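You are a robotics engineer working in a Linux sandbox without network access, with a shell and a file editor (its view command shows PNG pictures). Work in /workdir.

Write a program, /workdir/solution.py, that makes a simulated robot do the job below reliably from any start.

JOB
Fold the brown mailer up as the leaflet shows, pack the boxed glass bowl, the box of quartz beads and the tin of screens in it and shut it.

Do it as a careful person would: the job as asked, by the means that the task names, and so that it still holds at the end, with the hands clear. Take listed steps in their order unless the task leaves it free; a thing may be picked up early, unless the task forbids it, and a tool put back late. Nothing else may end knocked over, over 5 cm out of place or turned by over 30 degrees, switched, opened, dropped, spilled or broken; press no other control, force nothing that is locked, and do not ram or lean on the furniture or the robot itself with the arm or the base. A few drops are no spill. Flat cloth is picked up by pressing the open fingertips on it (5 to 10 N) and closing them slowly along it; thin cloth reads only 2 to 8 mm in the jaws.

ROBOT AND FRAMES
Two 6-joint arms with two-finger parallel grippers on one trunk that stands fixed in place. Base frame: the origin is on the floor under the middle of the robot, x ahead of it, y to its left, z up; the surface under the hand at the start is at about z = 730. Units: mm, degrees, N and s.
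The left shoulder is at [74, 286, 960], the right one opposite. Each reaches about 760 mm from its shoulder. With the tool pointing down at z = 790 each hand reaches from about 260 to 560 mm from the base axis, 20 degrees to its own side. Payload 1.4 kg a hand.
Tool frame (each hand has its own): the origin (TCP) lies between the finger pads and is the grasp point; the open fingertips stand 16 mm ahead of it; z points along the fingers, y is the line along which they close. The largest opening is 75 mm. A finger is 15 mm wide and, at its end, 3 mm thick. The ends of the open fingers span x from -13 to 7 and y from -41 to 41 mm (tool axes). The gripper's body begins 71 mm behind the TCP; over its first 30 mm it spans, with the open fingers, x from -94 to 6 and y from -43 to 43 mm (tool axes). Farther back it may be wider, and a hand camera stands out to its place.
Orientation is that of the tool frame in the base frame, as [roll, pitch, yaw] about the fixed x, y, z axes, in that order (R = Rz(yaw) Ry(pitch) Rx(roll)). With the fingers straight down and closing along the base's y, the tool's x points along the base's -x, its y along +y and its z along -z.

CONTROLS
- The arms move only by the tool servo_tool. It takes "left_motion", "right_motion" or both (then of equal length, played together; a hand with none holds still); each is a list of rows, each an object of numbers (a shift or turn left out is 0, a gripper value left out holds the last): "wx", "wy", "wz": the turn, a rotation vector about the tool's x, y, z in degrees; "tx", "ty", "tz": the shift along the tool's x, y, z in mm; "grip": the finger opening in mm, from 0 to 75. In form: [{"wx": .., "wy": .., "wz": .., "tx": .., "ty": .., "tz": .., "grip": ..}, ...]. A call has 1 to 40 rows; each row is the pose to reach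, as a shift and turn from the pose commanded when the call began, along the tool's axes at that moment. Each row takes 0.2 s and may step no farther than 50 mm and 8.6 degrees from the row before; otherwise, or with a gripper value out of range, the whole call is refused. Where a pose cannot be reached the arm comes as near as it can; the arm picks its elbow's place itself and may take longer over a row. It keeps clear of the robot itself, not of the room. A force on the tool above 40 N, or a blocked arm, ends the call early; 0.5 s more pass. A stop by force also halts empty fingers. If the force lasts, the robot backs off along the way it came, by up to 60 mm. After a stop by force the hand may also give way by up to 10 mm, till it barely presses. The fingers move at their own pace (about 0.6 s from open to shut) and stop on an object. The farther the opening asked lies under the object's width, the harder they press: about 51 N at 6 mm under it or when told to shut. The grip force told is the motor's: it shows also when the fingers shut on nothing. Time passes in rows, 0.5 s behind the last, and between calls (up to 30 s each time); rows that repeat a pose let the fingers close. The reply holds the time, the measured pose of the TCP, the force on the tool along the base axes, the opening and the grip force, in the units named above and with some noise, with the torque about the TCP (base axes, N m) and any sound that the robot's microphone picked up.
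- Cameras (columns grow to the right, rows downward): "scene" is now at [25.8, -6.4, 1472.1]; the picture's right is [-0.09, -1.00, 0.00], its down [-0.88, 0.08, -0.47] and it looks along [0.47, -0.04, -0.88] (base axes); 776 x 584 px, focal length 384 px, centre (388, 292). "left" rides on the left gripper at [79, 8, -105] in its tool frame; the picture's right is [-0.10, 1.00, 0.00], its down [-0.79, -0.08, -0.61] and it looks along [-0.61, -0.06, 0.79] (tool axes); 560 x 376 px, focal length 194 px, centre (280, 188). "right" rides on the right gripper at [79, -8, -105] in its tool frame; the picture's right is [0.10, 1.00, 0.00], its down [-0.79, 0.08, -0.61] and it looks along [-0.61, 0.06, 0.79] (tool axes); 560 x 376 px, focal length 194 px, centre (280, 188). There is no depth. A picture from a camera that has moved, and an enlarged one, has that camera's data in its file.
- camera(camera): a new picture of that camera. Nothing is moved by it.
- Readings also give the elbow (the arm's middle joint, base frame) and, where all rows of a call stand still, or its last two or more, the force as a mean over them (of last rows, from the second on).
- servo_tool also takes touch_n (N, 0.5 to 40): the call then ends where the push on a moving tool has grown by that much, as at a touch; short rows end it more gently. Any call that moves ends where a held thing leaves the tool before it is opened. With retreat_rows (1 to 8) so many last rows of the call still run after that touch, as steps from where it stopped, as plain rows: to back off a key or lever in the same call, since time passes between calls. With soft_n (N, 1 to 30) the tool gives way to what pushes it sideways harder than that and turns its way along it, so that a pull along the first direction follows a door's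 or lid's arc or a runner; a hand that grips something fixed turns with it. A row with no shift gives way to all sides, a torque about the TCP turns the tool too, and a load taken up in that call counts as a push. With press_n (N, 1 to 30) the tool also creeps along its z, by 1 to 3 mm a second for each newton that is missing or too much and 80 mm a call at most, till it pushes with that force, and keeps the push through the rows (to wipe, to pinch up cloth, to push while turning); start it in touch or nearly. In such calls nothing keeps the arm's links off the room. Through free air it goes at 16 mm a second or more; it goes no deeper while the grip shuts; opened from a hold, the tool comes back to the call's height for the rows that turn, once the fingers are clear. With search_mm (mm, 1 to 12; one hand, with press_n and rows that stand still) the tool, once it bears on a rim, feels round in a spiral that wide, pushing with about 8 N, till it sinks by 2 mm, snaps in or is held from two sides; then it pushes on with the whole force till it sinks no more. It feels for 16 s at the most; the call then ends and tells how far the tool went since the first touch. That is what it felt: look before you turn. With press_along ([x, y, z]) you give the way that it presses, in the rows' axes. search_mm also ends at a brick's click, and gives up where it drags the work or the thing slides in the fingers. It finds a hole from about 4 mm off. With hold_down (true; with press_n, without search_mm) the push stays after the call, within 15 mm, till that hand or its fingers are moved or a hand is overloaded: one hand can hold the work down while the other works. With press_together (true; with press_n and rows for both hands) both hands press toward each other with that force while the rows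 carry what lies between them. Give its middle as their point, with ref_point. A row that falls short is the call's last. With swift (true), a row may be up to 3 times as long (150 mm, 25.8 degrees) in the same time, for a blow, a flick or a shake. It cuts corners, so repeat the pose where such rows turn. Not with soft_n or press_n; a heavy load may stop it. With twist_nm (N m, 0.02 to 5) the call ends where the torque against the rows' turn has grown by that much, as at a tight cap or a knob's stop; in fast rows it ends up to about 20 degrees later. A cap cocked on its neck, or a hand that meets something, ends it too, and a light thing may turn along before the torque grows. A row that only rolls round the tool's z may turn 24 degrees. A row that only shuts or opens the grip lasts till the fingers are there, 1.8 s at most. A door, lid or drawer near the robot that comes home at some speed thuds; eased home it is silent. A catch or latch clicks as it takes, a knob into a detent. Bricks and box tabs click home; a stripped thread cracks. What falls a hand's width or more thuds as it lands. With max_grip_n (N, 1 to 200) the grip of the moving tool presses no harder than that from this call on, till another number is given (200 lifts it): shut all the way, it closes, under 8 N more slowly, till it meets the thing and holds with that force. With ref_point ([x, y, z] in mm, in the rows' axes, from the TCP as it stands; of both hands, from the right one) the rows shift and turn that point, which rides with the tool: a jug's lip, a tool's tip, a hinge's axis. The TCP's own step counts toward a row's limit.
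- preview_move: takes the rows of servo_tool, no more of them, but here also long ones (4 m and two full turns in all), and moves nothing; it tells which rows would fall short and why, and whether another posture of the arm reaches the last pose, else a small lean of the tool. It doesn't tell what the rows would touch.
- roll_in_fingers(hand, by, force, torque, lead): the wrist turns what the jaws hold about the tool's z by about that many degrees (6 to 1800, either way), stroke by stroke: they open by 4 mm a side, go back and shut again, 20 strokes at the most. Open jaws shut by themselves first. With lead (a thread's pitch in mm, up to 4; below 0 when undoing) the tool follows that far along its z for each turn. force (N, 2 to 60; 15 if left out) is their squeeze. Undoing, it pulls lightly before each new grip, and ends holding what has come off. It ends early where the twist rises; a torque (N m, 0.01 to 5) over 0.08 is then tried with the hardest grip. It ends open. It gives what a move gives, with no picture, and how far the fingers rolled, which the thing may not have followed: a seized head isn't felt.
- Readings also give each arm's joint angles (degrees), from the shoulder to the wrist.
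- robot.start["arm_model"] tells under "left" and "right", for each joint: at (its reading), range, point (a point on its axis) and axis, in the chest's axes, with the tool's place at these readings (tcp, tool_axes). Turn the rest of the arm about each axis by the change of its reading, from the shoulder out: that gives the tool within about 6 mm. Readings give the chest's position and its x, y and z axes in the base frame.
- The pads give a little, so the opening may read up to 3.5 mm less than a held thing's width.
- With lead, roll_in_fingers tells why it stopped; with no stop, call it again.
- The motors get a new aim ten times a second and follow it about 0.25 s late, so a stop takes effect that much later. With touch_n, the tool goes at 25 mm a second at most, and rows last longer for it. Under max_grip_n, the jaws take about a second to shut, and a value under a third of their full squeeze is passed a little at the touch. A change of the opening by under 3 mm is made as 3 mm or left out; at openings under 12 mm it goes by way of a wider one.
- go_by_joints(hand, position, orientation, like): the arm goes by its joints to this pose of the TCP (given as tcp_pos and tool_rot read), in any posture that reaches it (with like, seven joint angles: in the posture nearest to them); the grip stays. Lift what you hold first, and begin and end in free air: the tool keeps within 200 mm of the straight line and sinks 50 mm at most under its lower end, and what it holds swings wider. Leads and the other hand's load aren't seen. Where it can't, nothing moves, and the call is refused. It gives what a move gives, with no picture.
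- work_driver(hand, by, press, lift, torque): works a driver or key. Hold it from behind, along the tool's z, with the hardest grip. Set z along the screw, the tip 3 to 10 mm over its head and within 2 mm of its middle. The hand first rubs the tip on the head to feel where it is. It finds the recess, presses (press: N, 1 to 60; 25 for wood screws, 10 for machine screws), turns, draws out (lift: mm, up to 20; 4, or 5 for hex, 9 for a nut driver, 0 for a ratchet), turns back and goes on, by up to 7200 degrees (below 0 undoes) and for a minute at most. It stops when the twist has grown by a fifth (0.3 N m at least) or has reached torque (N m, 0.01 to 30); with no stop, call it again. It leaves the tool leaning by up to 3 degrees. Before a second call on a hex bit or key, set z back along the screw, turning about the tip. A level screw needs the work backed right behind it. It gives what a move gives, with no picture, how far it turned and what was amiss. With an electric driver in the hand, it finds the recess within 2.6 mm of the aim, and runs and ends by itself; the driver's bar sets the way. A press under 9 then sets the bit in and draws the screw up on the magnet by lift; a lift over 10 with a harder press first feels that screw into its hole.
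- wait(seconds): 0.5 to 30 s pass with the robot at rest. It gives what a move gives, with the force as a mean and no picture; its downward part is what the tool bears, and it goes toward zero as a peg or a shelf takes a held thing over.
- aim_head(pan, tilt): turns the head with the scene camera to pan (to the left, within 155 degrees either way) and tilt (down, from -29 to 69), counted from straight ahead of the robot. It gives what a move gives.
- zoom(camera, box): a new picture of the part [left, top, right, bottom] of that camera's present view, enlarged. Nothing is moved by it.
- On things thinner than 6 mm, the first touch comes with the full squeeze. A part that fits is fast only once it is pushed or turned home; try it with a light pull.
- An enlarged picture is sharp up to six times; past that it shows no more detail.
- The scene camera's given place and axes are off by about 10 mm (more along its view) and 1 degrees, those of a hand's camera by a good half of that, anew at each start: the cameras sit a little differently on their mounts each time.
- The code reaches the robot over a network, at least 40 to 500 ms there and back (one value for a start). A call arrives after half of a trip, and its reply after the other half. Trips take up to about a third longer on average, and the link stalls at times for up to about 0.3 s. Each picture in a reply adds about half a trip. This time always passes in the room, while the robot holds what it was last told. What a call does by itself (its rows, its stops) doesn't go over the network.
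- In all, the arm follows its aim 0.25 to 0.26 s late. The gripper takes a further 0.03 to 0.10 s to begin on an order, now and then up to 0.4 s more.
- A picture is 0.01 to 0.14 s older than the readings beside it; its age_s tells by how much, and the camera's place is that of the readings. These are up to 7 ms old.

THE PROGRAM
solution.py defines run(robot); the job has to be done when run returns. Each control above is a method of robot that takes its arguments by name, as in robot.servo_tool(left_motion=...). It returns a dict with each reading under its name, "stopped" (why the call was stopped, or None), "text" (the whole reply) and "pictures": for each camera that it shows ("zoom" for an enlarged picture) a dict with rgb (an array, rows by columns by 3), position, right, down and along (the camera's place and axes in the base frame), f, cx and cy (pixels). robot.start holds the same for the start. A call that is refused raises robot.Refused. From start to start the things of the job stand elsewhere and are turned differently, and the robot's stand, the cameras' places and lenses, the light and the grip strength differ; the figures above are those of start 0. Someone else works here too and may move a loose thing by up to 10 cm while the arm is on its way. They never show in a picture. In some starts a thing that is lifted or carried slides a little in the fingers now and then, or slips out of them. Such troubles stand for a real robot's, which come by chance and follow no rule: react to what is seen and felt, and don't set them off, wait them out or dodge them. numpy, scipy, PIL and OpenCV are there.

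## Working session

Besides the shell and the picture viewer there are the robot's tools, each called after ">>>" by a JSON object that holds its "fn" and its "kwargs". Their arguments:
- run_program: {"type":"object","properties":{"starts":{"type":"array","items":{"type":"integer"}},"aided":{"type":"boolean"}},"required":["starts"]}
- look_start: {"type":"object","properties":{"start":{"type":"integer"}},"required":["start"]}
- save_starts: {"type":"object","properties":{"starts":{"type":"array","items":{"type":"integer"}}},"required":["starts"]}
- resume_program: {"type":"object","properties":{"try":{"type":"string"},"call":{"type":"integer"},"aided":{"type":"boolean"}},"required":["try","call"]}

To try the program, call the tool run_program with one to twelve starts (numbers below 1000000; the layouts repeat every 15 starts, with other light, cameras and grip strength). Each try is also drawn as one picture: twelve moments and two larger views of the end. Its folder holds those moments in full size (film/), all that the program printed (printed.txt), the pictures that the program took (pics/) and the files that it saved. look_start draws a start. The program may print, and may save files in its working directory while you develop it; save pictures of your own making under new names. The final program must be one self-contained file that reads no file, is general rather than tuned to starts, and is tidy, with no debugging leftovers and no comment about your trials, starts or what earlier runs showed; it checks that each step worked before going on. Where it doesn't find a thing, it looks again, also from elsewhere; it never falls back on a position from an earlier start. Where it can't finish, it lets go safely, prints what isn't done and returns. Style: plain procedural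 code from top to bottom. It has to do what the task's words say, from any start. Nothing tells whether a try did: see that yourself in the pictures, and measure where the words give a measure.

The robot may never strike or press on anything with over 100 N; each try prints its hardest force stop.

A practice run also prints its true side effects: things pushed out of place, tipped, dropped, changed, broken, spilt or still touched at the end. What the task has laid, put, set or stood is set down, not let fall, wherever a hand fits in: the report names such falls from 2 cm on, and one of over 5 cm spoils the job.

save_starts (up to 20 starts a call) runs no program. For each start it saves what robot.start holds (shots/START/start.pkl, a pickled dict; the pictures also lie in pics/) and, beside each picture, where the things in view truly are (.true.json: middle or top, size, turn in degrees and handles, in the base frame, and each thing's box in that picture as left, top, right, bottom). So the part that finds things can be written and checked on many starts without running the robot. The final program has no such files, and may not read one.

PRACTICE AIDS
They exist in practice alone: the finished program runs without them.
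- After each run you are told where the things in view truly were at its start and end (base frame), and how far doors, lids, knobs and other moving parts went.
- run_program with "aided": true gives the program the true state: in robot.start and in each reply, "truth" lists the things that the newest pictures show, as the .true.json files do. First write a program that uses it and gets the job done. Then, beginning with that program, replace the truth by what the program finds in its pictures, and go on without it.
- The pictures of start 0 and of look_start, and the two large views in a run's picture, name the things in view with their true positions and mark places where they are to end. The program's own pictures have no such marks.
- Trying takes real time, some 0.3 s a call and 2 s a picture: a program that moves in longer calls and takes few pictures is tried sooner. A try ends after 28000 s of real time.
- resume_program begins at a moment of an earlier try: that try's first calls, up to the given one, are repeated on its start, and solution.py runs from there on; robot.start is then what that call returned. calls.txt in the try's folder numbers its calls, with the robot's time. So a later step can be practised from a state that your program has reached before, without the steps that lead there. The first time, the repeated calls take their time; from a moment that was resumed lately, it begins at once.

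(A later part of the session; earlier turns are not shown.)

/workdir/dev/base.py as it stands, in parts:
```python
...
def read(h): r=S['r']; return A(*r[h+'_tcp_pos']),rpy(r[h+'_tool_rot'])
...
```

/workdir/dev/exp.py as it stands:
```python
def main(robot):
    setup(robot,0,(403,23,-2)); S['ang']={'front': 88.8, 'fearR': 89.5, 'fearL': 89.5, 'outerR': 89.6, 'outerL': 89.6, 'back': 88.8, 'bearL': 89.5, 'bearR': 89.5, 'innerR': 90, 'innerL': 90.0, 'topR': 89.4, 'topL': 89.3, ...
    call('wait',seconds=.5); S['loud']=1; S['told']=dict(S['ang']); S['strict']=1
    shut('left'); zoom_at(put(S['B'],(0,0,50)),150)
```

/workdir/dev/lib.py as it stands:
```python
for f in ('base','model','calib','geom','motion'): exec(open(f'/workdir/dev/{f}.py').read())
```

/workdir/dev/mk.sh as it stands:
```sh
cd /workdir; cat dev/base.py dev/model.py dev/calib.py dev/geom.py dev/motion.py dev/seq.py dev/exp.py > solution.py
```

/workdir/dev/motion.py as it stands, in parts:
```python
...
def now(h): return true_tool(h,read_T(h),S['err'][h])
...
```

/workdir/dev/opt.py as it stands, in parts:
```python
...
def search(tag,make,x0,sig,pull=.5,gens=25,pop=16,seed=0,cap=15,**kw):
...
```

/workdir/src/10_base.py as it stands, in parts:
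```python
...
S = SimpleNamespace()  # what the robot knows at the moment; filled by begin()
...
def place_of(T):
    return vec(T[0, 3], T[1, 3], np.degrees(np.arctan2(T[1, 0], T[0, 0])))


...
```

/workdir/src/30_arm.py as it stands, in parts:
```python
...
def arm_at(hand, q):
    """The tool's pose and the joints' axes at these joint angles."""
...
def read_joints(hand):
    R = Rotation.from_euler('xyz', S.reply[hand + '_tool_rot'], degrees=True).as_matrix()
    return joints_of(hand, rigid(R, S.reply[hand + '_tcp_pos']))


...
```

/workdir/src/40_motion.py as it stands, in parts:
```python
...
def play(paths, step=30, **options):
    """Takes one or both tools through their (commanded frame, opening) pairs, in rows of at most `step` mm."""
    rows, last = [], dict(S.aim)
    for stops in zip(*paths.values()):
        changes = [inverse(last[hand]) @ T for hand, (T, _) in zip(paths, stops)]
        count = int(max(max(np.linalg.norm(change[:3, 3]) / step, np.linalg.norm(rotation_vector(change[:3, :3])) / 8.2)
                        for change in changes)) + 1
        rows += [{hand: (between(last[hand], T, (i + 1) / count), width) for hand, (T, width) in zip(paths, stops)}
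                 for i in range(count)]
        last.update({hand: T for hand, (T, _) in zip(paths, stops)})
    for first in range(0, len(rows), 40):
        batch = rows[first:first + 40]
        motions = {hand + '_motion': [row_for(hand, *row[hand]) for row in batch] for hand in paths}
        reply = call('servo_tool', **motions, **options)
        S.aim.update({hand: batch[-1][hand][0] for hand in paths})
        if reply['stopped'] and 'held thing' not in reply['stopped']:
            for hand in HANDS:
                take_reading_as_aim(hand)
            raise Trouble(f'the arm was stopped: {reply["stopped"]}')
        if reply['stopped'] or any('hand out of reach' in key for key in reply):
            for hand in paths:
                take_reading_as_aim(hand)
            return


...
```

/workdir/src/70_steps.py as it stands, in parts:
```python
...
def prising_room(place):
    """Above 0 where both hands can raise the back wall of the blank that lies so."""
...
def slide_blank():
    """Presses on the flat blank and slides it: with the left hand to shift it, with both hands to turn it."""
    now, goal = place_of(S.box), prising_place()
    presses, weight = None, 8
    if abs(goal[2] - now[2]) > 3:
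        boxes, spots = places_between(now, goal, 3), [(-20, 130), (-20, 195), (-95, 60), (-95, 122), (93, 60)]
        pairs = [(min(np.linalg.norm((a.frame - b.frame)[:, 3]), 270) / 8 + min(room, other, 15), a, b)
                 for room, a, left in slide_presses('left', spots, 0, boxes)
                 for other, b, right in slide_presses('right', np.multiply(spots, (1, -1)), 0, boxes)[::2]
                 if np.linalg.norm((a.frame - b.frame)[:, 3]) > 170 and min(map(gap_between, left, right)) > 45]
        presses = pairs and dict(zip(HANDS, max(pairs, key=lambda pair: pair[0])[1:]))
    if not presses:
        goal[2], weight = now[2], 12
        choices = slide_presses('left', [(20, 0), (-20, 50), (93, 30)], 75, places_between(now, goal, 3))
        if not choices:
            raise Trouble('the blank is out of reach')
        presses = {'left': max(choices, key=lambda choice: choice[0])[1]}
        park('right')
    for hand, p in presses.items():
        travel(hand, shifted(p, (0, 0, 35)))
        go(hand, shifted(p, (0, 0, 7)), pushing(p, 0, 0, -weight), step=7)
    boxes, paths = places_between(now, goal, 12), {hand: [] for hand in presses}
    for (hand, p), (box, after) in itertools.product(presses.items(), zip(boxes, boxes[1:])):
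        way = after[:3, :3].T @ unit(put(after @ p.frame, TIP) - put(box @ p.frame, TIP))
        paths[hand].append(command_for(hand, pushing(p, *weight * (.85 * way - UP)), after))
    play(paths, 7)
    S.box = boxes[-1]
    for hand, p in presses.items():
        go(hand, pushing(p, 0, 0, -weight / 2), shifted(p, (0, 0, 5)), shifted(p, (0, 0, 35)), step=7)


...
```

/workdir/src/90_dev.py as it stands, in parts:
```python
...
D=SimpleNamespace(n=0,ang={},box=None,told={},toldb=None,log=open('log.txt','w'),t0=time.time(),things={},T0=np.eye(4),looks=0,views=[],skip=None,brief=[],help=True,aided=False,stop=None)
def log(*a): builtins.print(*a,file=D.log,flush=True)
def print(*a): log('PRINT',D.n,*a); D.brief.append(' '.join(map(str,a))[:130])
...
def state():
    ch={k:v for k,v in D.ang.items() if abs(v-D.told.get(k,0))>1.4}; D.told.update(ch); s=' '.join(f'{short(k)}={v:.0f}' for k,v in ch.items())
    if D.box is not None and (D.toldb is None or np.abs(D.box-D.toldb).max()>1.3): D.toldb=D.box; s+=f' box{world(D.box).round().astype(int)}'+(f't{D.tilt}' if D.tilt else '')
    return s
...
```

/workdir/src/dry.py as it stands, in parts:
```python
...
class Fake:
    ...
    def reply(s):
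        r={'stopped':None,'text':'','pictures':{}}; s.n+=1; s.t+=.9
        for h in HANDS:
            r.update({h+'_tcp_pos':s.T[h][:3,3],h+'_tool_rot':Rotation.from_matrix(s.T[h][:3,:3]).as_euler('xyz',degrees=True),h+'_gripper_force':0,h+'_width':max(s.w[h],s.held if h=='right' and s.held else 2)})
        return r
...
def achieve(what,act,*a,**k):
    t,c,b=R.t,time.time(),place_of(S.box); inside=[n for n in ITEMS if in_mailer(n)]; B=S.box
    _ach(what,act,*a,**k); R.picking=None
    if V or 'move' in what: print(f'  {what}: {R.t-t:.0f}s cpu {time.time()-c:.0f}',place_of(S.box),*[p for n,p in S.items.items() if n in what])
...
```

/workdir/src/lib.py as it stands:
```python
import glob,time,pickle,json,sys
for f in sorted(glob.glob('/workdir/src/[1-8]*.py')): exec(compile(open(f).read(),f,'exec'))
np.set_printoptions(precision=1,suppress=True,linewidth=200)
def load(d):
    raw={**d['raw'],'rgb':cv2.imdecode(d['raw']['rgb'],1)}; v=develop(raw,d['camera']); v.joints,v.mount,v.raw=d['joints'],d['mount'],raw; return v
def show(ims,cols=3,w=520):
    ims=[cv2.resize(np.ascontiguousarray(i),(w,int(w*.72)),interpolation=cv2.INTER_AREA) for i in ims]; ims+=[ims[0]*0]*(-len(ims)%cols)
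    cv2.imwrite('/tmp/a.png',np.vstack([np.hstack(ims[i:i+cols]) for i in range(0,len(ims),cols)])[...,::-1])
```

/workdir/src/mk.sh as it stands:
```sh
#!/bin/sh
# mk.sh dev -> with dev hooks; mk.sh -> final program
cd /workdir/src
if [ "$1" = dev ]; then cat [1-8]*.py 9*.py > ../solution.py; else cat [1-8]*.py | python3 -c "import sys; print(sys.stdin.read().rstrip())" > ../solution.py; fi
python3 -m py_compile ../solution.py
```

```bash
cd /workdir && for f in runs/099_*/log.txt runs/090_*/log.txt; do awk -v n=$(echo $f | sed 's/.*start//;s/\/.*//') '/^STEP/{p=($0~/slide the blank/); if(p) print "== " n, $(NF-2),$(NF-1),$NF} p&&/slide_blank:|^STOP|let_go/{print}' $f; done | sed 's/  */ /g; s/slide_blank:[0-9]*//; s/<get_ready.*//' | cut -c1-90 | grep -v travel | head -120
```

```text
== 48 [486.4 263.8 -1.7]
111  l [20 0 3] e [-1 -1 -1] F [ 2 -1 16] w74.5/0 
STOP 112 
113 let_go:1864 l [-14 -36 59] e [-5 0 -5] F [ 0 1 -2] w74.7/0 box[460 239 -3] 
121  l [93 60 3] e [-3 -1 0] F [-5 0 13] w0.0/39 
123  r [ -20 -195 3] e [-2 -3 -2] F [-3 -3 11] w0.0/40 
125  l [93 60 38] e [ 0 1 -2] F [ 0 0 -2] w0.0/39 box[400 195 14] 
126  r [ -20 -195 38] e [ 0 -1 -2] F [ 0 0 -2] w0.0/39 
== 60 [442.6 66.1 6.6]
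77  l [-20 50 3] e [ 0 5 -1] F [-2 4 17] w74.8/0 
STOP 78 
79 let_go:1864 l [-51 96 59] e [-5 4 -4] F [-1 1 -2] w75.0/0 box[420 89 8] 
87  l [-20 50 3] e [ 1 4 -1] F [-3 3 18] w74.8/0 
89  l [-20 50 38] e [ 0 1 -1] F [ 1 0 -3] w75.0/0 box[378 131 11] 
== 61 [400.6 167.1 3.8]
95  l [-20 50 3] e [-3 -1 -1] F [ 1 -1 16] w74.7/0 
97  l [-20 50 38] e [ 0 0 -3] F [-1 0 -2] w74.9/0 box[379 151 6] 
103  l [-20 50 3] e [ 0 0 -1] F [-2 0 16] w74.7/0 
105  l [-20 50 38] e [-1 -1 -2] F [ 1 1 -3] w74.8/0 box[348 152 7] 
== 62 [489.2 275.4 16.4]
114  l [-20 50 3] e [-3 -1 -1] F [ 1 -1 16] w74.6/0 
116  l [-20 50 38] e [-1 0 -1] F [ 0 0 -2] w75.0/0 box[392 192 19] 
== 63 [485.6 265.4 -1.7]
114  l [20 0 3] e [-2 -1 -1] F [-6 0 17] w74.5/0 
STOP 115 
116 let_go:1864 l [-33 -52 59] e [-4 0 -5] F [-1 0 -2] w75.1/0 box[443 228 -4] 
124  l [93 60 3] e [-3 -1 0] F [ 2 -1 13] w0.0/35 
126  r [ -20 -195 3] e [-2 -4 -1] F [-2 -3 13] w0.0/39 
128  l [93 60 38] e [ 1 1 -1] F [ 1 0 -3] w0.0/35 box[405 196 8] 
129  r [ -20 -195 38] e [ 0 0 -2] F [ 7 3 -3] w0.0/39 
134  l [93 60 3] e [-4 0 0] F [ 3 -1 13] w0.0/35 
136  r [ -20 -195 3] e [-1 -3 0] F [ 4 1 12] w0.0/40 
138  l [93 60 38] e [ 1 1 -3] F [ 1 0 -3] w0.0/35 box[397 187 10] 
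139  r [ -20 -195 38] e [ 0 1 -3] F [ 1 1 -2] w0.0/40 
145  l [20 0 3] e [-2 -1 0] F [ 0 -1 16] w74.8/0 
147  l [20 0 38] e [-1 0 -1] F [ 0 -1 -3] w75.1/0 box[392 164 11] 
== 64 [431. 265.6 60.1]
114  l [-20 50 3] e [ 1 0 -1] F [ 0 2 15] w75.0/0 
116  l [-20 50 38] e [ 0 0 -1] F [ 0 0 -3] w75.0/0 box[391 268 59] 
122  l [20 0 3] e [-2 2 -1] F [-3 3 15] w74.8/0 
124  l [20 0 38] e [ 0 1 -2] F [ 0 0 -3] w75.0/0 box[366 198 61] 
130  l [93 60 3] e [-2 0 0] F [ 0 -1 12] w0.0/46 
132  r [ -95 -122 3] e [-4 3 -2] F [ 6 -2 11] w0.0/45 
134  l [93 60 38] e [-1 -1 -2] F [ 2 0 -2] w0.0/46 box[367 192 22] 
135  r [ -95 -122 38] e [-1 1 -2] F [ 0 0 -2] w0.0/45 
== 66 [292.5 91.5 5.1]
86  l [20 0 3] e [-1 -1 -2] F [-2 1 13] w74.8/0 
88  l [20 0 38] e [ 1 0 -2] F [ 4 -2 -3] w75.0/0 box[343 140 5] 
== 71 [449.7 121.9 -32.3]
95  l [-20 130 3] e [-4 -4 -1] F [-2 0 13] w0.0/42 
97  r [ -20 -195 3] e [ 2 -2 -1] F [ 2 3 10] w0.0/40 
99  l [-20 130 38] e [ 1 2 -1] F [-2 0 -2] w0.0/42 box[374 158 2] 
100  r [ -20 -195 38] e [ 0 -1 -3] F [ 0 0 -2] w0.0/39 box[372 157 2] 
== 72 [391.6 226.6 -0.2]
119  l [-20 130 3] e [-6 -3 -1] F [-1 0 13] w0.0/41 
121  r [ -20 -195 3] e [-3 -6 -2] F [ 3 2 12] w0.0/40 
123  l [-20 130 38] e [-1 0 -1] F [-1 0 -2] w0.0/41 box[368 194 4] 
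124  r [ -20 -195 38] e [ 0 -1 -2] F [ 0 -1 -3] w0.0/41 
== 30 [442.4 66.7 6.6]
83  l [-20 50 3] e [-1 4 -2] F [-3 3 16] w74.8 
85  l [-20 50 38] e [ 0 0 -2] F [ 1 0 -3] w75.1 box[386 126 10] 
== 31 [401.7 165.5 3.8]
94  l [-20 50 3] e [-2 -1 -1] F [-3 0 14] w74.8 
96  l [-20 50 38] e [ 0 0 -2] F [ 1 1 -2] w75.0 box[370 153 5] 
== 32 [489.7 275.8 16.2]
114  l [-20 50 3] e [-3 -1 0] F [-1 -1 16] w74.5 
116  l [-20 50 38] e [-2 0 -2] F [ 0 0 -2] w74.8 box[388 197 16] 
== 33 [485.1 265.1 -1.8]
111  l [20 0 3] e [-3 -1 -1] F [-4 0 14] w74.6 
113  l [20 0 38] e [-2 -1 -2] F [ 3 -1 -2] w74.9 box[409 202 -5] 
119  l [93 60 3] e [-4 -1 0] F [ 4 0 11] w0.0 
121  r [ -20 -195 3] e [ 0 -3 0] F [ 2 1 13] w0.0 
123  l [93 60 38] e [ 0 0 -1] F [ 0 1 -3] w0.0 box[393 186 8] 
124  r [ -20 -195 38] e [ 0 -1 -3] F [ 1 0 -2] w0.0 
129  l [93 60 3] e [-3 0 -1] F [-2 -1 11] w0.0 
131  r [ -20 -195 3] e [-2 -4 0] F [ 4 1 12] w0.0 
133  l [93 60 38] e [-1 0 -1] F [ 1 -1 -4] w0.0 box[393 183 10] 
134  r [ -20 -195 38] e [-2 0 -3] F [ 0 0 -3] w0.0 
== 34 [431.5 264.8 60.1]
121  l [-20 50 3] e [ 1 0 -1] F [ 1 -1 15] w75.0 
123  l [-20 50 38] e [-1 1 -1] F [ 1 -1 -3] w75.0 box[391 267 59] 
129  l [20 0 3] e [-2 3 -1] F [-1 -1 15] w74.8 
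131  l [20 0 38] e [ 0 0 -2] F [-1 -1 -3] w74.8 box[365 200 58] 
137  l [93 60 3] e [-2 1 0] F [ 0 -3 10] w0.0 
139  r [ -95 -122 3] e [-2 2 -2] F [ 6 0 10] w0.0 
141  l [93 60 38] e [-1 -1 -2] F [ 0 -1 -2] w0.0 box[366 191 21] 
142  r [ -95 -122 38] e [-1 0 -3] F [-1 1 -1] w0.0 
== 35 [378.2 27.9 16.7]
77  l [-20 50 3] e [ 1 4 -1] F [ 0 2 13] w74.2 
79  l [-20 50 38] e [ 0 1 -2] F [ 2 -1 -3] w74.2 box[364 108 11] 
== 36 [291.8 92. 5.1]
79  l [20 0 3] e [-2 -1 -1] F [-3 1 17] w74.9 
81  l [20 0 38] e [ 0 1 -2] F [ 1 0 -3] w75.0 box[349 146 3] 
== 39 [452.6 240.4 -2.4]
95  l [-20 130 3] e [-3 -3 -1] F [-3 -1 10] w0.0 
97  r [ -20 -195 3] e [-1 -5 -1] F [-3 -3 11] w0.0 
99  l [-20 130 38] e [ 0 0 -1] F [ 1 0 -2] w0.0 box[382 187 10] 
100  r [ -20 -195 38] e [-1 1 -2] F [-2 -1 -2] w0.0 
== 41 [449.2 122.9 -32.2]
95  l [-20 130 3] e [-4 -4 -1] F [ 3 1 10] w0.0 
97  r [ -20 -195 3] e [ 3 -3 -1] F [-1 -3 14] w0.0 
99  l [-20 130 38] e [ 0 0 -3] F [ 0 0 -2] w0.0 box[377 160 2] 
100  r [ -20 -195 38] e [ 0 -1 -2] F [ 0 0 -2] w0.0 
```

```bash
cd /workdir && cp -r src /workdir/dev/src_099 && python3 - <<'E'
p='/workdir/src/70_steps.py'; s=open(p).read()
s=s.replace("        goal[2], weight = now[2], 12\n","        goal[2], options = now[2], {'press_n': weight}\n")
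s=s.replace("    presses, weight = None, 8\n","    presses, weight, options = None, 8, {}\n")
s=s.replace("    play(paths, 7)\n","    play(paths, 7, **options)\n")
open(p,'w').write(s)
p='/workdir/src/40_motion.py'; s=open(p).read()
s=s.replace("""        S.aim.update({hand: batch[-1][hand][0] for hand in paths})
""","""        S.aim.update({hand: batch[-1][hand][0] for hand in paths})
        S.aim_exact.update({hand: False for hand in paths if 'press_n' in options})
""")
open(p,'w').write(s)
E
cat > src/95_exp.py <<'E'
D.help=False
D.skip=('099_start48','slide the blank within reach'); D.stop='raise the back wall'
def get_ready():
    achieve('slide the blank within reach', slide_blank, lambda last: prising_room(place_of(S.box)) > (-4 if last else 0), tries=6)
_play=play
def play(paths,step=30,**o):
    try: _play(paths,step,**o)
    finally:
        if sys._getframe(1).f_code.co_name=='slide_blank':
            log('SLIDE',D.n,'goal',sys._getframe(1).f_locals['goal'],*[(h,(arm_at(h,read_joints(h)).tool-S.aim[h])[:3,3],S.reply[h+'_ft_force']) for h in paths],state())
E
sh src/mk.sh dev
```

```text
(no output)
```

>>> {"fn": "resume_program", "kwargs": {"try": "099_start48", "call": 108, "aided": true}}

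```text
start 48: the program ran to its end; ended at 260 s after 20 calls; force stops 0; side effects: none; picture: runs/100_start48/film.png
truly, at the start (base frame, mm): brown mailer middle [480.0, 261.0, 731.0], turned -92.0 degrees; boxed glass bowl middle [568.0, -59.0, 742.0], turned 50.0 degrees; brown mailer inside top [484.0, 261.0, 733.0], turned -92.0 degrees; box of quartz beads middle [457.0, -166.0, 739.0], turned 57.0 degrees; tin of screens middle [415.0, -41.0, 739.0], turned 77.0 degrees; brown mailer front wall middle [388.0, 264.0, 731.0], turned to 0.0 degrees (shut 90.0, open 0.0); brown mailer right front ear middle [385.0, 142.0, 731.0], turned to -0.0 degrees (shut 90.0, open 0.0); brown mailer left front ear middle [393.0, 386.0, 731.0], turned to -0.0 degrees (shut 90.0, open 0.0); brown mailer right outer wall middle [476.0, 131.0, 731.0], turned to 0.0 degrees (shut 90.0, open 0.0); brown mailer right wall top middle [475.0, 96.0, 731.0], turned to 0.0 degrees (shut 90.0, open 0.0); brown mailer left outer wall middle [485.0, 391.0, 731.0], turned to 0.0 degrees (shut 90.0, open 0.0); brown mailer right inner wall middle [474.0, 62.0, 731.0], turned to 0.0 degrees (shut 90.0, open 0.0); brown mailer left wall top middle [486.0, 426.0, 731.0], turned to 0.0 degrees (shut 90.0, open 0.0); brown mailer back wall middle [573.0, 258.0, 731.0], turned to -0.0 degrees (shut 90.0, open 0.0); brown mailer right back ear middle [568.0, 136.0, 731.0], turned to 0.0 degrees (shut 90.0, open 0.0); brown mailer left inner wall middle [487.0, 460.0, 731.0], turned to 0.0 degrees (shut 90.0, open 0.0)
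truly, at the end (base frame, mm): brown mailer middle [390.0, 186.0, 732.0], turned -78.0 degrees; boxed glass bowl middle [506.0, -261.0, 742.0], turned 0.0 degrees; brown mailer inside top [394.0, 187.0, 733.0], turned -78.0 degrees; box of quartz beads middle [447.0, -291.0, 739.0], turned 0.0 degrees; tin of screens middle [388.0, -262.0, 739.0], turned 135.0 degrees; brown mailer right inner wall middle [433.0, -9.0, 732.0], turned to 0.2 degrees (shut 90.0, open 0.0); brown mailer left inner wall middle [347.0, 380.0, 732.0], turned to 0.0 degrees (shut 90.0, open 0.0); brown mailer right wall top middle [425.0, 25.0, 732.0], turned to -0.1 degrees (shut 90.0, open 0.0); brown mailer left wall top middle [354.0, 347.0, 732.0], turned to 0.0 degrees (shut 90.0, open 0.0); brown mailer left front ear middle [274.0, 285.0, 732.0], turned to 0.0 degrees (shut 90.0, open 0.0); brown mailer left outer wall middle [362.0, 313.0, 732.0], turned to 0.0 degrees (shut 90.0, open 0.0); brown mailer right outer wall middle [418.0, 59.0, 732.0], turned to 0.0 degrees (shut 90.0, open 0.0); brown mailer right front ear middle [327.0, 46.0, 732.0], turned to 0.0 degrees (shut 90.0, open 0.0); brown mailer right back ear middle [506.0, 86.0, 732.0], turned to 0.2 degrees (shut 90.0, open 0.0); brown mailer left back ear middle [453.0, 325.0, 732.0], turned to 0.3 degrees (shut 90.0, open 0.0); brown mailer front wall middle [299.0, 166.0, 732.0], turned to 0.1 degrees (shut 90.0, open 0.0)
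truly, parts that move: brown mailer front wall turns from 90 (shut) to 0 (open) degrees: 0 at the start, 0 to 0.1 on the way, 0.1 at the end; brown mailer right front ear turns from 90 (shut) to 0 (open) degrees: -0 at the start, -0 to -0 on the way, 0 at the end; brown mailer left front ear turns from 90 (shut) to 0 (open) degrees: -0 at the start, -0 to -0 on the way, 0 at the end; brown mailer right outer wall turns from 90 (shut) to 0 (open) degrees: 0 at the start, 0 to 0.2 on the way, 0 at the end; brown mailer right wall top turns from 90 (shut) to 0 (open) degrees: 0 at the start, -0.2 to 0 on the way, -0.1 at the end; brown mailer left outer wall turns from 90 (shut) to 0 (open) degrees: 0 at the start, 0 to 0 on the way, 0 at the end; brown mailer right inner wall turns from 90 (shut) to 0 (open) degrees: 0 at the start, 0 to 0.2 on the way, 0.2 at the end; brown mailer left wall top turns from 90 (shut) to 0 (open) degrees: 0 at the start, 0 to 0 on the way, 0 at the end
slide the blank within reach x2 | Not done: could not (dev stop) raise the back wall, nor do what follows it.
```

```bash
cd /workdir && d=$(ls -d runs/*_start48 | tail -1); sed 's/  */ /g' $d/log.txt | cut -c1-210
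```

```text
STEP 108 slide the blank within reach clock 200 real 298 cpu 1 [486.4 263.8 -1.7]
TRY 1 slide the blank within reach
109 travel park:607<slide_blank:1321 r box[486 264 -2] 0s
111 slide_blank:1324 l [20 0 3] e [-1 0 0] F [-6 -1 12] w74.5/0 
SLIDE 112 goal [390. 180. -1.7] ('left', array([21.5, 10.8, 8.6]), [5.9, 2.6, 7.7]) box[420 206 -3]
113 slide_blank:1332 l [20 0 38] e [0 0 3] F [-1 1 -3] w74.7/0 
LOOK 1 118 ok e [-0.4 0.6 -0. ] 1s 
TRY 2 slide the blank within reach
120 slide_blank:1324 l [93 60 3] e [-2 0 0] F [ 4 -1 13] w0.0/40 
122 slide_blank:1324 r [ -20 -195 3] e [-1 -4 -1] F [ 0 -1 12] w0.0/39 
SLIDE 123 goal [390. 180. 18.] ('left', array([37.2, 1.9, 5.1]), [6.5, -0.4, 12.1]) ('right', array([-20.6, 4.5, 7.9]), [-8.9, -2.8, 11.1]) box[396 188 12]
124 slide_blank:1332 l [93 60 38] e [ 1 0 -2] F [ 0 1 -3] w0.0/39 
125 slide_blank:1332 r [ -20 -195 38] e [ 0 -1 -3] F [-2 -1 -2] w0.0/39 
LOOK 2 128 ok e [ 0. -0.1 0.2] 0s 
PRINT 128 Not done: could not (dev stop) raise the back wall, nor do what follows it.
END 128 clock 260 real 423 cpu 9 {'Lfe': 0, 'Li': 0, 'Lt': 0, 'Lo': 0, 'front': 0, 'Lbe': 0, 'back': 0, 'Lw': 0, 'lid': 0, 'Ro': 0, 'Rfe': 0, 'Rbe': 0, 'Rt': 0, 'Ri': 0, 'Rw': 0, 'tuck': 0}
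```

```bash
cd /workdir && sed -i "s/099_start48/099_start60/" src/95_exp.py && sh src/mk.sh dev
```

```text
(no output)
```

>>> {"fn": "resume_program", "kwargs": {"try": "099_start60", "call": 74, "aided": true}}

```text
start 60: the program ran to its end; ended at 154 s after 9 calls; force stops 0; side effects: none; picture: runs/101_start60/film.png
truly, at the start (base frame, mm): brown mailer middle [441.0, 68.0, 731.0], turned -83.0 degrees; boxed glass bowl middle [322.0, -175.0, 742.0], turned 13.0 degrees; brown mailer inside top [445.0, 68.0, 733.0], turned -83.0 degrees; box of quartz beads middle [299.0, -296.0, 739.0], turned -43.0 degrees; tin of screens middle [421.0, -313.0, 739.0], turned -63.0 degrees; brown mailer front wall middle [349.0, 57.0, 731.0], turned to 0.0 degrees (shut 90.0, open 0.0); brown mailer left front ear middle [336.0, 178.0, 731.0], turned to -0.0 degrees (shut 90.0, open 0.0); brown mailer right front ear middle [364.0, -65.0, 731.0], turned to -0.0 degrees (shut 90.0, open 0.0); brown mailer left outer wall middle [426.0, 197.0, 731.0], turned to 0.0 degrees (shut 90.0, open 0.0); brown mailer right outer wall middle [456.0, -62.0, 731.0], turned to 0.0 degrees (shut 90.0, open 0.0); brown mailer left wall top middle [422.0, 231.0, 731.0], turned to 0.0 degrees (shut 90.0, open 0.0); brown mailer right wall top middle [460.0, -96.0, 731.0], turned to 0.0 degrees (shut 90.0, open 0.0); mailer leaflet middle [649.0, -285.0, 863.0], turned -90.0 degrees; brown mailer back wall middle [534.0, 78.0, 731.0], turned to -0.0 degrees (shut 90.0, open 0.0); brown mailer right inner wall middle [464.0, -130.0, 731.0], turned to 0.0 degrees (shut 90.0, open 0.0); brown mailer left inner wall middle [418.0, 265.0, 731.0], turned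 to 0.0 degrees (shut 90.0, open 0.0)
truly, at the end (base frame, mm): brown mailer middle [372.0, 135.0, 731.0], turned -85.0 degrees; boxed glass bowl middle [393.0, -420.0, 742.0], turned 0.0 degrees; brown mailer inside top [376.0, 135.0, 733.0], turned -85.0 degrees; box of quartz beads middle [299.0, -296.0, 739.0], turned -43.0 degrees; tin of screens middle [421.0, -313.0, 739.0], turned -63.0 degrees; brown mailer right inner wall middle [390.0, -64.0, 732.0], turned to 0.0 degrees (shut 90.0, open 0.0); brown mailer right wall top middle [386.0, -30.0, 732.0], turned to 0.0 degrees (shut 90.0, open 0.0); brown mailer left inner wall middle [354.0, 333.0, 732.0], turned to -0.0 degrees (shut 90.0, open 0.0); brown mailer left wall top middle [357.0, 299.0, 732.0], turned to -0.0 degrees (shut 90.0, open 0.0); brown mailer right outer wall middle [383.0, 5.0, 732.0], turned to 0.0 degrees (shut 90.0, open 0.0); brown mailer right front ear middle [291.0, 5.0, 732.0], turned to 0.0 degrees (shut 90.0, open 0.0); brown mailer left outer wall middle [360.0, 264.0, 732.0], turned to 0.1 degrees (shut 90.0, open 0.0); brown mailer left front ear middle [269.0, 248.0, 732.0], turned to 0.0 degrees (shut 90.0, open 0.0); brown mailer right back ear middle [474.0, 21.0, 732.0], turned to 0.2 degrees (shut 90.0, open 0.0); brown mailer left back ear middle [452.0, 265.0, 732.0], turned to 0.0 degrees (shut 90.0, open 0.0); brown mailer front wall middle [279.0, 126.0, 732.0], turned to 0.1 degrees (shut 90.0, open 0.0)
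truly, parts that move: brown mailer front wall turns from 90 (shut) to 0 (open) degrees: 0 at the start, 0 to 0.1 on the way, 0.1 at the end; brown mailer left front ear turns from 90 (shut) to 0 (open) degrees: -0 at the start, -0 to -0 on the way, 0 at the end; brown mailer right front ear turns from 90 (shut) to 0 (open) degrees: -0 at the start, -0 to -0 on the way, 0 at the end; brown mailer left outer wall turns from 90 (shut) to 0 (open) degrees: 0 at the start, 0 to 0.2 on the way, 0.1 at the end; brown mailer right outer wall turns from 90 (shut) to 0 (open) degrees: 0 at the start, 0 to 0.1 on the way, 0 at the end; brown mailer left wall top turns from 90 (shut) to 0 (open) degrees: 0 at the start, 0 to 0 on the way, -0 at the end; brown mailer right wall top turns from 90 (shut) to 0 (open) degrees: 0 at the start, 0 to 0 on the way, 0 at the end; brown mailer back wall turns from 90 (shut) to 0 (open) degrees: -0 at the start, -0 to -0 on the way, -0 at the end
Not done: could not (dev stop) raise the back wall, nor do what follows it.
```

```bash
cd /workdir && d=$(ls -d runs/*_start60 | tail -1); sed 's/  */ /g' $d/log.txt | cut -c1-170 | grep -v END; python3 - <<'E'
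import re,glob
for f in sorted(glob.glob('/workdir/runs/099_*/log.txt')):
    o=''
    for l in open(f):
        if 'heard: click' in l: o+=' CLICK'; continue
        m=re.search(r'seat_side_wall:(\d+) (\w) \[[^\]]* (\d+)\].* w([\d.]+)/(\d+)(.*)',l)
        if m and float(m[4])<20: t=re.search(r'[RL]t=(\d+)',m[6]); o+=f" {m[2]}{m[4]}/{m[5]}"+(f'>{t[1]}' if t else '')
    print(f.split('/')[3][-2:],o)
E
```

```text
STEP 74 slide the blank within reach clock 126 real 214 cpu 1 [442.6 66.1 6.6]
TRY 1 slide the blank within reach
75 travel park:607<slide_blank:1321 r box[443 66 6] 0s
77 slide_blank:1324 l [-20 50 3] e [-1 4 0] F [-3 3 13] w74.8/0 
SLIDE 78 goal [360. 150. 6.6] ('left', array([ 24. , -18.3, 4.7]), [4.6, -3.6, 4.5]) box[376 132 5]
79 slide_blank:1332 l [-20 50 38] e [1 0 3] F [ 0 0 -2] w75.0/0 box[374 133 5] 
LOOK 1 83 ok e [-0.2 -0.4 0.4] 0s 
PRINT 83 Not done: could not (dev stop) raise the back wall, nor do what follows it.
48  r8.7/51>77 r9.3/8 CLICK r9.5/4>83 l8.6/52>70 l9.1/9 CLICK l9.3/4>82
60  r8.6/52>70 r9.2/9 CLICK r9.5/4>82 l8.6/51>71 l9.2/8 CLICK l9.5/5>83
61  r8.6/60>77 r9.3/10 CLICK r9.3/6>82 l8.5/60>72 l9.2/10 CLICK l9.3/6>83
62  r8.5/59>73 r9.2/9 CLICK r9.4/6>82 l8.5/59>72 l9.2/10 CLICK l9.4/6>84
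63  r8.4/51>67 r9.2/9 CLICK r9.5/5>81 l8.4/51>70 l9.2/9 CLICK l9.5/4>82
64  r18.5/54>88 r15.5/60>78 r8.4/60>74 r9.2/10 CLICK r9.4/11>82 l8.4/60>73 l9.2/10 CLICK l9.4/6>84
66  r8.4/52>70 r9.2/9 CLICK r9.5/5>82 l8.4/52>69 l9.0/9 CLICK l9.5/5>82
70  r8.6/50>74 r9.2/8 CLICK r9.6/3>82 l8.4/50>67 l9.0/8 CLICK l9.4/4>82
71  r8.6/56>72 r9.4/10 CLICK r9.4/5>82 l8.6/56>73 l9.4/8 CLICK l9.4/5>83
72  r8.6/53>69 r9.0/9 CLICK r9.4/5>82 l16.9/49>83 l8.6/53>73 l9.4/9 CLICK l9.4/5>84
73  r8.5/50>68 r9.2/8 CLICK r9.2/4>82 l8.5/50>70 l9.2/8 CLICK l9.2/5>84
74  r8.4/59>68 r9.0/10 CLICK r9.5/7>81 l8.4/59>72 l9.2/10 CLICK l9.5/6>83
```

```bash
cd /workdir; cat src/mk.sh; ls src; sh src/mk.sh; wc -l solution.py; awk 'length>120' solution.py | head; python3 -m pyflakes solution.py 2>&1 | head
```

```text
#!/bin/sh
# mk.sh dev -> with dev hooks; mk.sh -> final program
cd /workdir/src
if [ "$1" = dev ]; then cat [1-8]*.py 9*.py > ../solution.py; else cat [1-8]*.py | python3 -c "import sys; print(sys.stdin.read().rstrip())" > ../solution.py; fi
python3 -m py_compile ../solution.py
10_base.py
20_mailer.py
30_arm.py
40_motion.py
50_survey.py
55_calib.py
60_look.py
70_steps.py
80_run.py
90_dev.py
95_exp.py
dry.py
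final_091.txt
lib.py
lk.py
lkall.py
mk.sh
packed_sheet.py
sum.py
1990 solution.py
python3.13: No module named pyflakes
```

```bash
cd /workdir; cat src/dry.py | head -60
```

```text
# dry run with an ideal robot: python3 src/dry.py 0 1 2
exec(open('/workdir/src/lib.py').read())
import traceback
class Refused(Exception): pass
class Fake:
    Refused=Refused
    def __init__(s,start):
        s.T={h:rigid(Rotation.from_euler('xyz',start[h+'_tool_rot'],degrees=True).as_matrix(),start[h+'_tcp_pos']) for h in HANDS}
        s.w={h:75 for h in HANDS}; s.held=0; s.start=start; s.t=0; s.n=0; s.low={}
    def reply(s):
        r={'stopped':None,'text':'','pictures':{}}; s.n+=1; s.t+=.9
        for h in HANDS:
            r.update({h+'_tcp_pos':s.T[h][:3,3],h+'_tool_rot':Rotation.from_matrix(s.T[h][:3,:3]).as_euler('xyz',degrees=True),h+'_gripper_force':0,h+'_width':max(s.w[h],s.held if h=='right' and s.held else 2)})
        return r
    def note(s,k,v):
        w=[f.name for f in traceback.extract_stack() if f.filename.endswith('70_steps.py') and f.name!='<lambda>']; w='/'.join(w[:1]+w[-1:][:len(w)-1]) or 'run'
        tr=any(f.name=='travel' for f in traceback.extract_stack())
        k=(w+('T' if tr else ''),k)
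        if k not in s.low or v<s.low[k]: s.low[k]=v
    def servo_tool(s,**kw):
        T0=dict(s.T); n=len(kw.get('left_motion') or kw.get('right_motion')); assert 1<=n<=40; s.t+=.2*n
        if kw.get('max_grip_n')==25: s.held=38
        if kw.get('max_grip_n')==200: s.held=0
        for i in range(n):
            for h in HANDS:
                if h+'_motion' in kw:
                    d=kw[h+'_motion'][i]; T=T0[h]@rigid(rotation([d['wx'],d['wy'],d['wz']]),[d['tx'],d['ty'],d['tz']]); c=inverse(s.T[h])@T
                    assert np.linalg.norm(c[:3,3])<=50 and np.linalg.norm(rotation_vector(c[:3,:3]))<=8.6 and 0<=d['grip']<=75,(h,d)
                    s.T[h]=T; s.w[h]=d['grip']; s.note(h[0]+':room',joint_room(joints_of(h,T))+9)
            if (i%3==0 or i==n-1) and hasattr(S,'leaflet'):
                bl={h:arm_balls(h,true_arm(h,joints_of(h,s.T[h])),s.w[h]) for h in HANDS}
                s.note('gap',gap_between(*[b[b[:,3]>6.5] for b in bl.values()])-12)
                for h,c in bl.items():
                    if h+'_motion' in kw:
                        s.note(h[0]+':leaf',(leaflet_gap(c[:,:3])-c[:,3]).min()-5)
                        s.note(h[0]+':body',(np.hypot(np.maximum(c[:,0]-150,0),np.maximum(c[:,2]-893,0))-c[:,3]).min()-5)
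                        its=[item_dots(n_,p) for n_,p in S.items.items() if n_!=S.carried and not in_mailer(n_) and n_!=s.picking]
                        if its: s.note(h[0]+':item',(cdist(c[:,:3],np.vstack(its)).min(1)-c[:,3]).min()-5)
        if hasattr(S,'leaflet'):
            md=mailer_dots(S.box,S.angles)[::3]; s.note('box:leaf',leaflet_gap(md).min()+3)
            its=[item_dots(n_,p)*(1,1,0) for n_,p in S.items.items() if n_!=S.carried and not in_mailer(n_)]
            if its: s.note('box:item',cdist(md[md[:,2]<760]*(1,1,0),np.vstack(its)).min()-5)
        return s.reply()
    picking=None
    def wait(s,seconds): s.t+=seconds; return s.reply()
    def go_by_joints(s,hand,position,orientation): s.T[hand]=rigid(Rotation.from_euler('xyz',orientation,degrees=True).as_matrix(),position); return s.reply()
def survey():
    for hand in HANDS: swing(hand,[read_joints(hand),joints_of(hand,parked(hand))],0); renew_aim(hand)
    p=R.start['pictures']['scene']; S.table=find_table(develop(p,given_camera(p))); m=TR['brown mailer']; S.box=on_table(*m['centre'][:2],m['yaw']+90)
    x,y=LEAF[k]; S.leaflet=Leaflet(on_table(x,y-210,0),420)
    S.items={n:vec(*TR[n]['centre'][:2],TR[n]['yaw']) if n in TR else print('  no',n) or vec(430+70*i,S.table[:,1].min()+130,30) for i,n in enumerate(ITEMS)}
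def table_view(): pass
def item_in(view,name,near=None): return S.items[name]
def find_item(name):
    S.scene_error=np.eye(4); S.overview=SimpleNamespace(given=rigid(shift=(25,0,1472)))
    for h in HANDS:
        if hides(h,vec(*S.items[name][:2],745)): park(h); V and print("   park",h,name)
    return S.items[name]
def hand_view(hand): wait(.5); return SimpleNamespace(joints=read_joints(hand))
def camera_from_blank(v): return 1
```

```bash
cd /workdir; cat > dev/unused.py <<'E'
import ast,sys,re
src=open('/workdir/solution.py').read()
t=ast.parse(src)
defs=set()
for n in t.body:
    if isinstance(n,(ast.FunctionDef,ast.ClassDef)): defs.add(n.name)
    elif isinstance(n,ast.Assign):
        for x in n.targets:
            for y in ast.walk(x):
                if isinstance(y,ast.Name): defs.add(y.id)
    elif isinstance(n,(ast.Import,ast.ImportFrom)):
        for a in n.names: defs.add((a.asname or a.name).split('.')[0])
uses={}
for n in ast.walk(t):
    if isinstance(n,ast.Name) and isinstance(n.ctx,ast.Load): uses[n.id]=uses.get(n.id,0)+1
print('unused',[d for d in defs if d not in uses])
import builtins
allnames=set(defs)|set(dir(builtins))
for f in ast.walk(t):
    if isinstance(f,ast.Name) and isinstance(f.ctx,ast.Store): allnames.add(f.id)
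    if isinstance(f,ast.arg): allnames.add(f.arg)
    if isinstance(f,ast.FunctionDef): allnames.add(f.name)
    if isinstance(f,ast.ExceptHandler) and f.name: allnames.add(f.name)
print('undefined',[u for u in uses if u not in allnames])
E
python3 dev/unused.py; grep -n -i -E "open\(|pickle|truth|start[0-9]|trial|batch|debug" solution.py | head; timeout 400 python3 src/dry.py 1 4 2>&1 | tail -30
```

```text
unused ['run']
undefined []
412:        batch = rows[first:first + 40]
413:        motions = {hand + '_motion': [row_for(hand, *row[hand]) for row in batch] for hand in paths}
415:        S.aim.update({hand: batch[-1][hand][0] for hand in paths})
1029:    def merit(trial):
1030:        changes = {name: abs(trial[name] - S.angles[name]) for name in free}
1031:        return likeness(views, trial) - sum(.7 * change if name in guessed else 2 * change + .3 * change ** 2
1043:                    trial = {**state, name: state[name] + sign * step * scales[name]}
1044:                    value = merit(trial)
1046:                        state, best = trial, value
== layout 1
  move the mailer: 23s cpu 0 [400. 115.  -4.]
  move the mailer: 25s cpu 0 [405.  10.  -4.]
The mailer is folded, packed and shut.
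 1286s 440 calls cpu 27 raise_back_wall/hold_down r:body=16; fold_ears gap=1; fold_ears r:leaf=15; fold_tuck r:body=6
== layout 4
  move the mailer: 26s cpu 0 [415.  10.   0.]
The mailer is folded, packed and shut.
 1345s 455 calls cpu 34 pick_up box:leaf=7; set_aside/put_down box:leaf=7; slide_blank box:leaf=7; fold_ears gap=2
```

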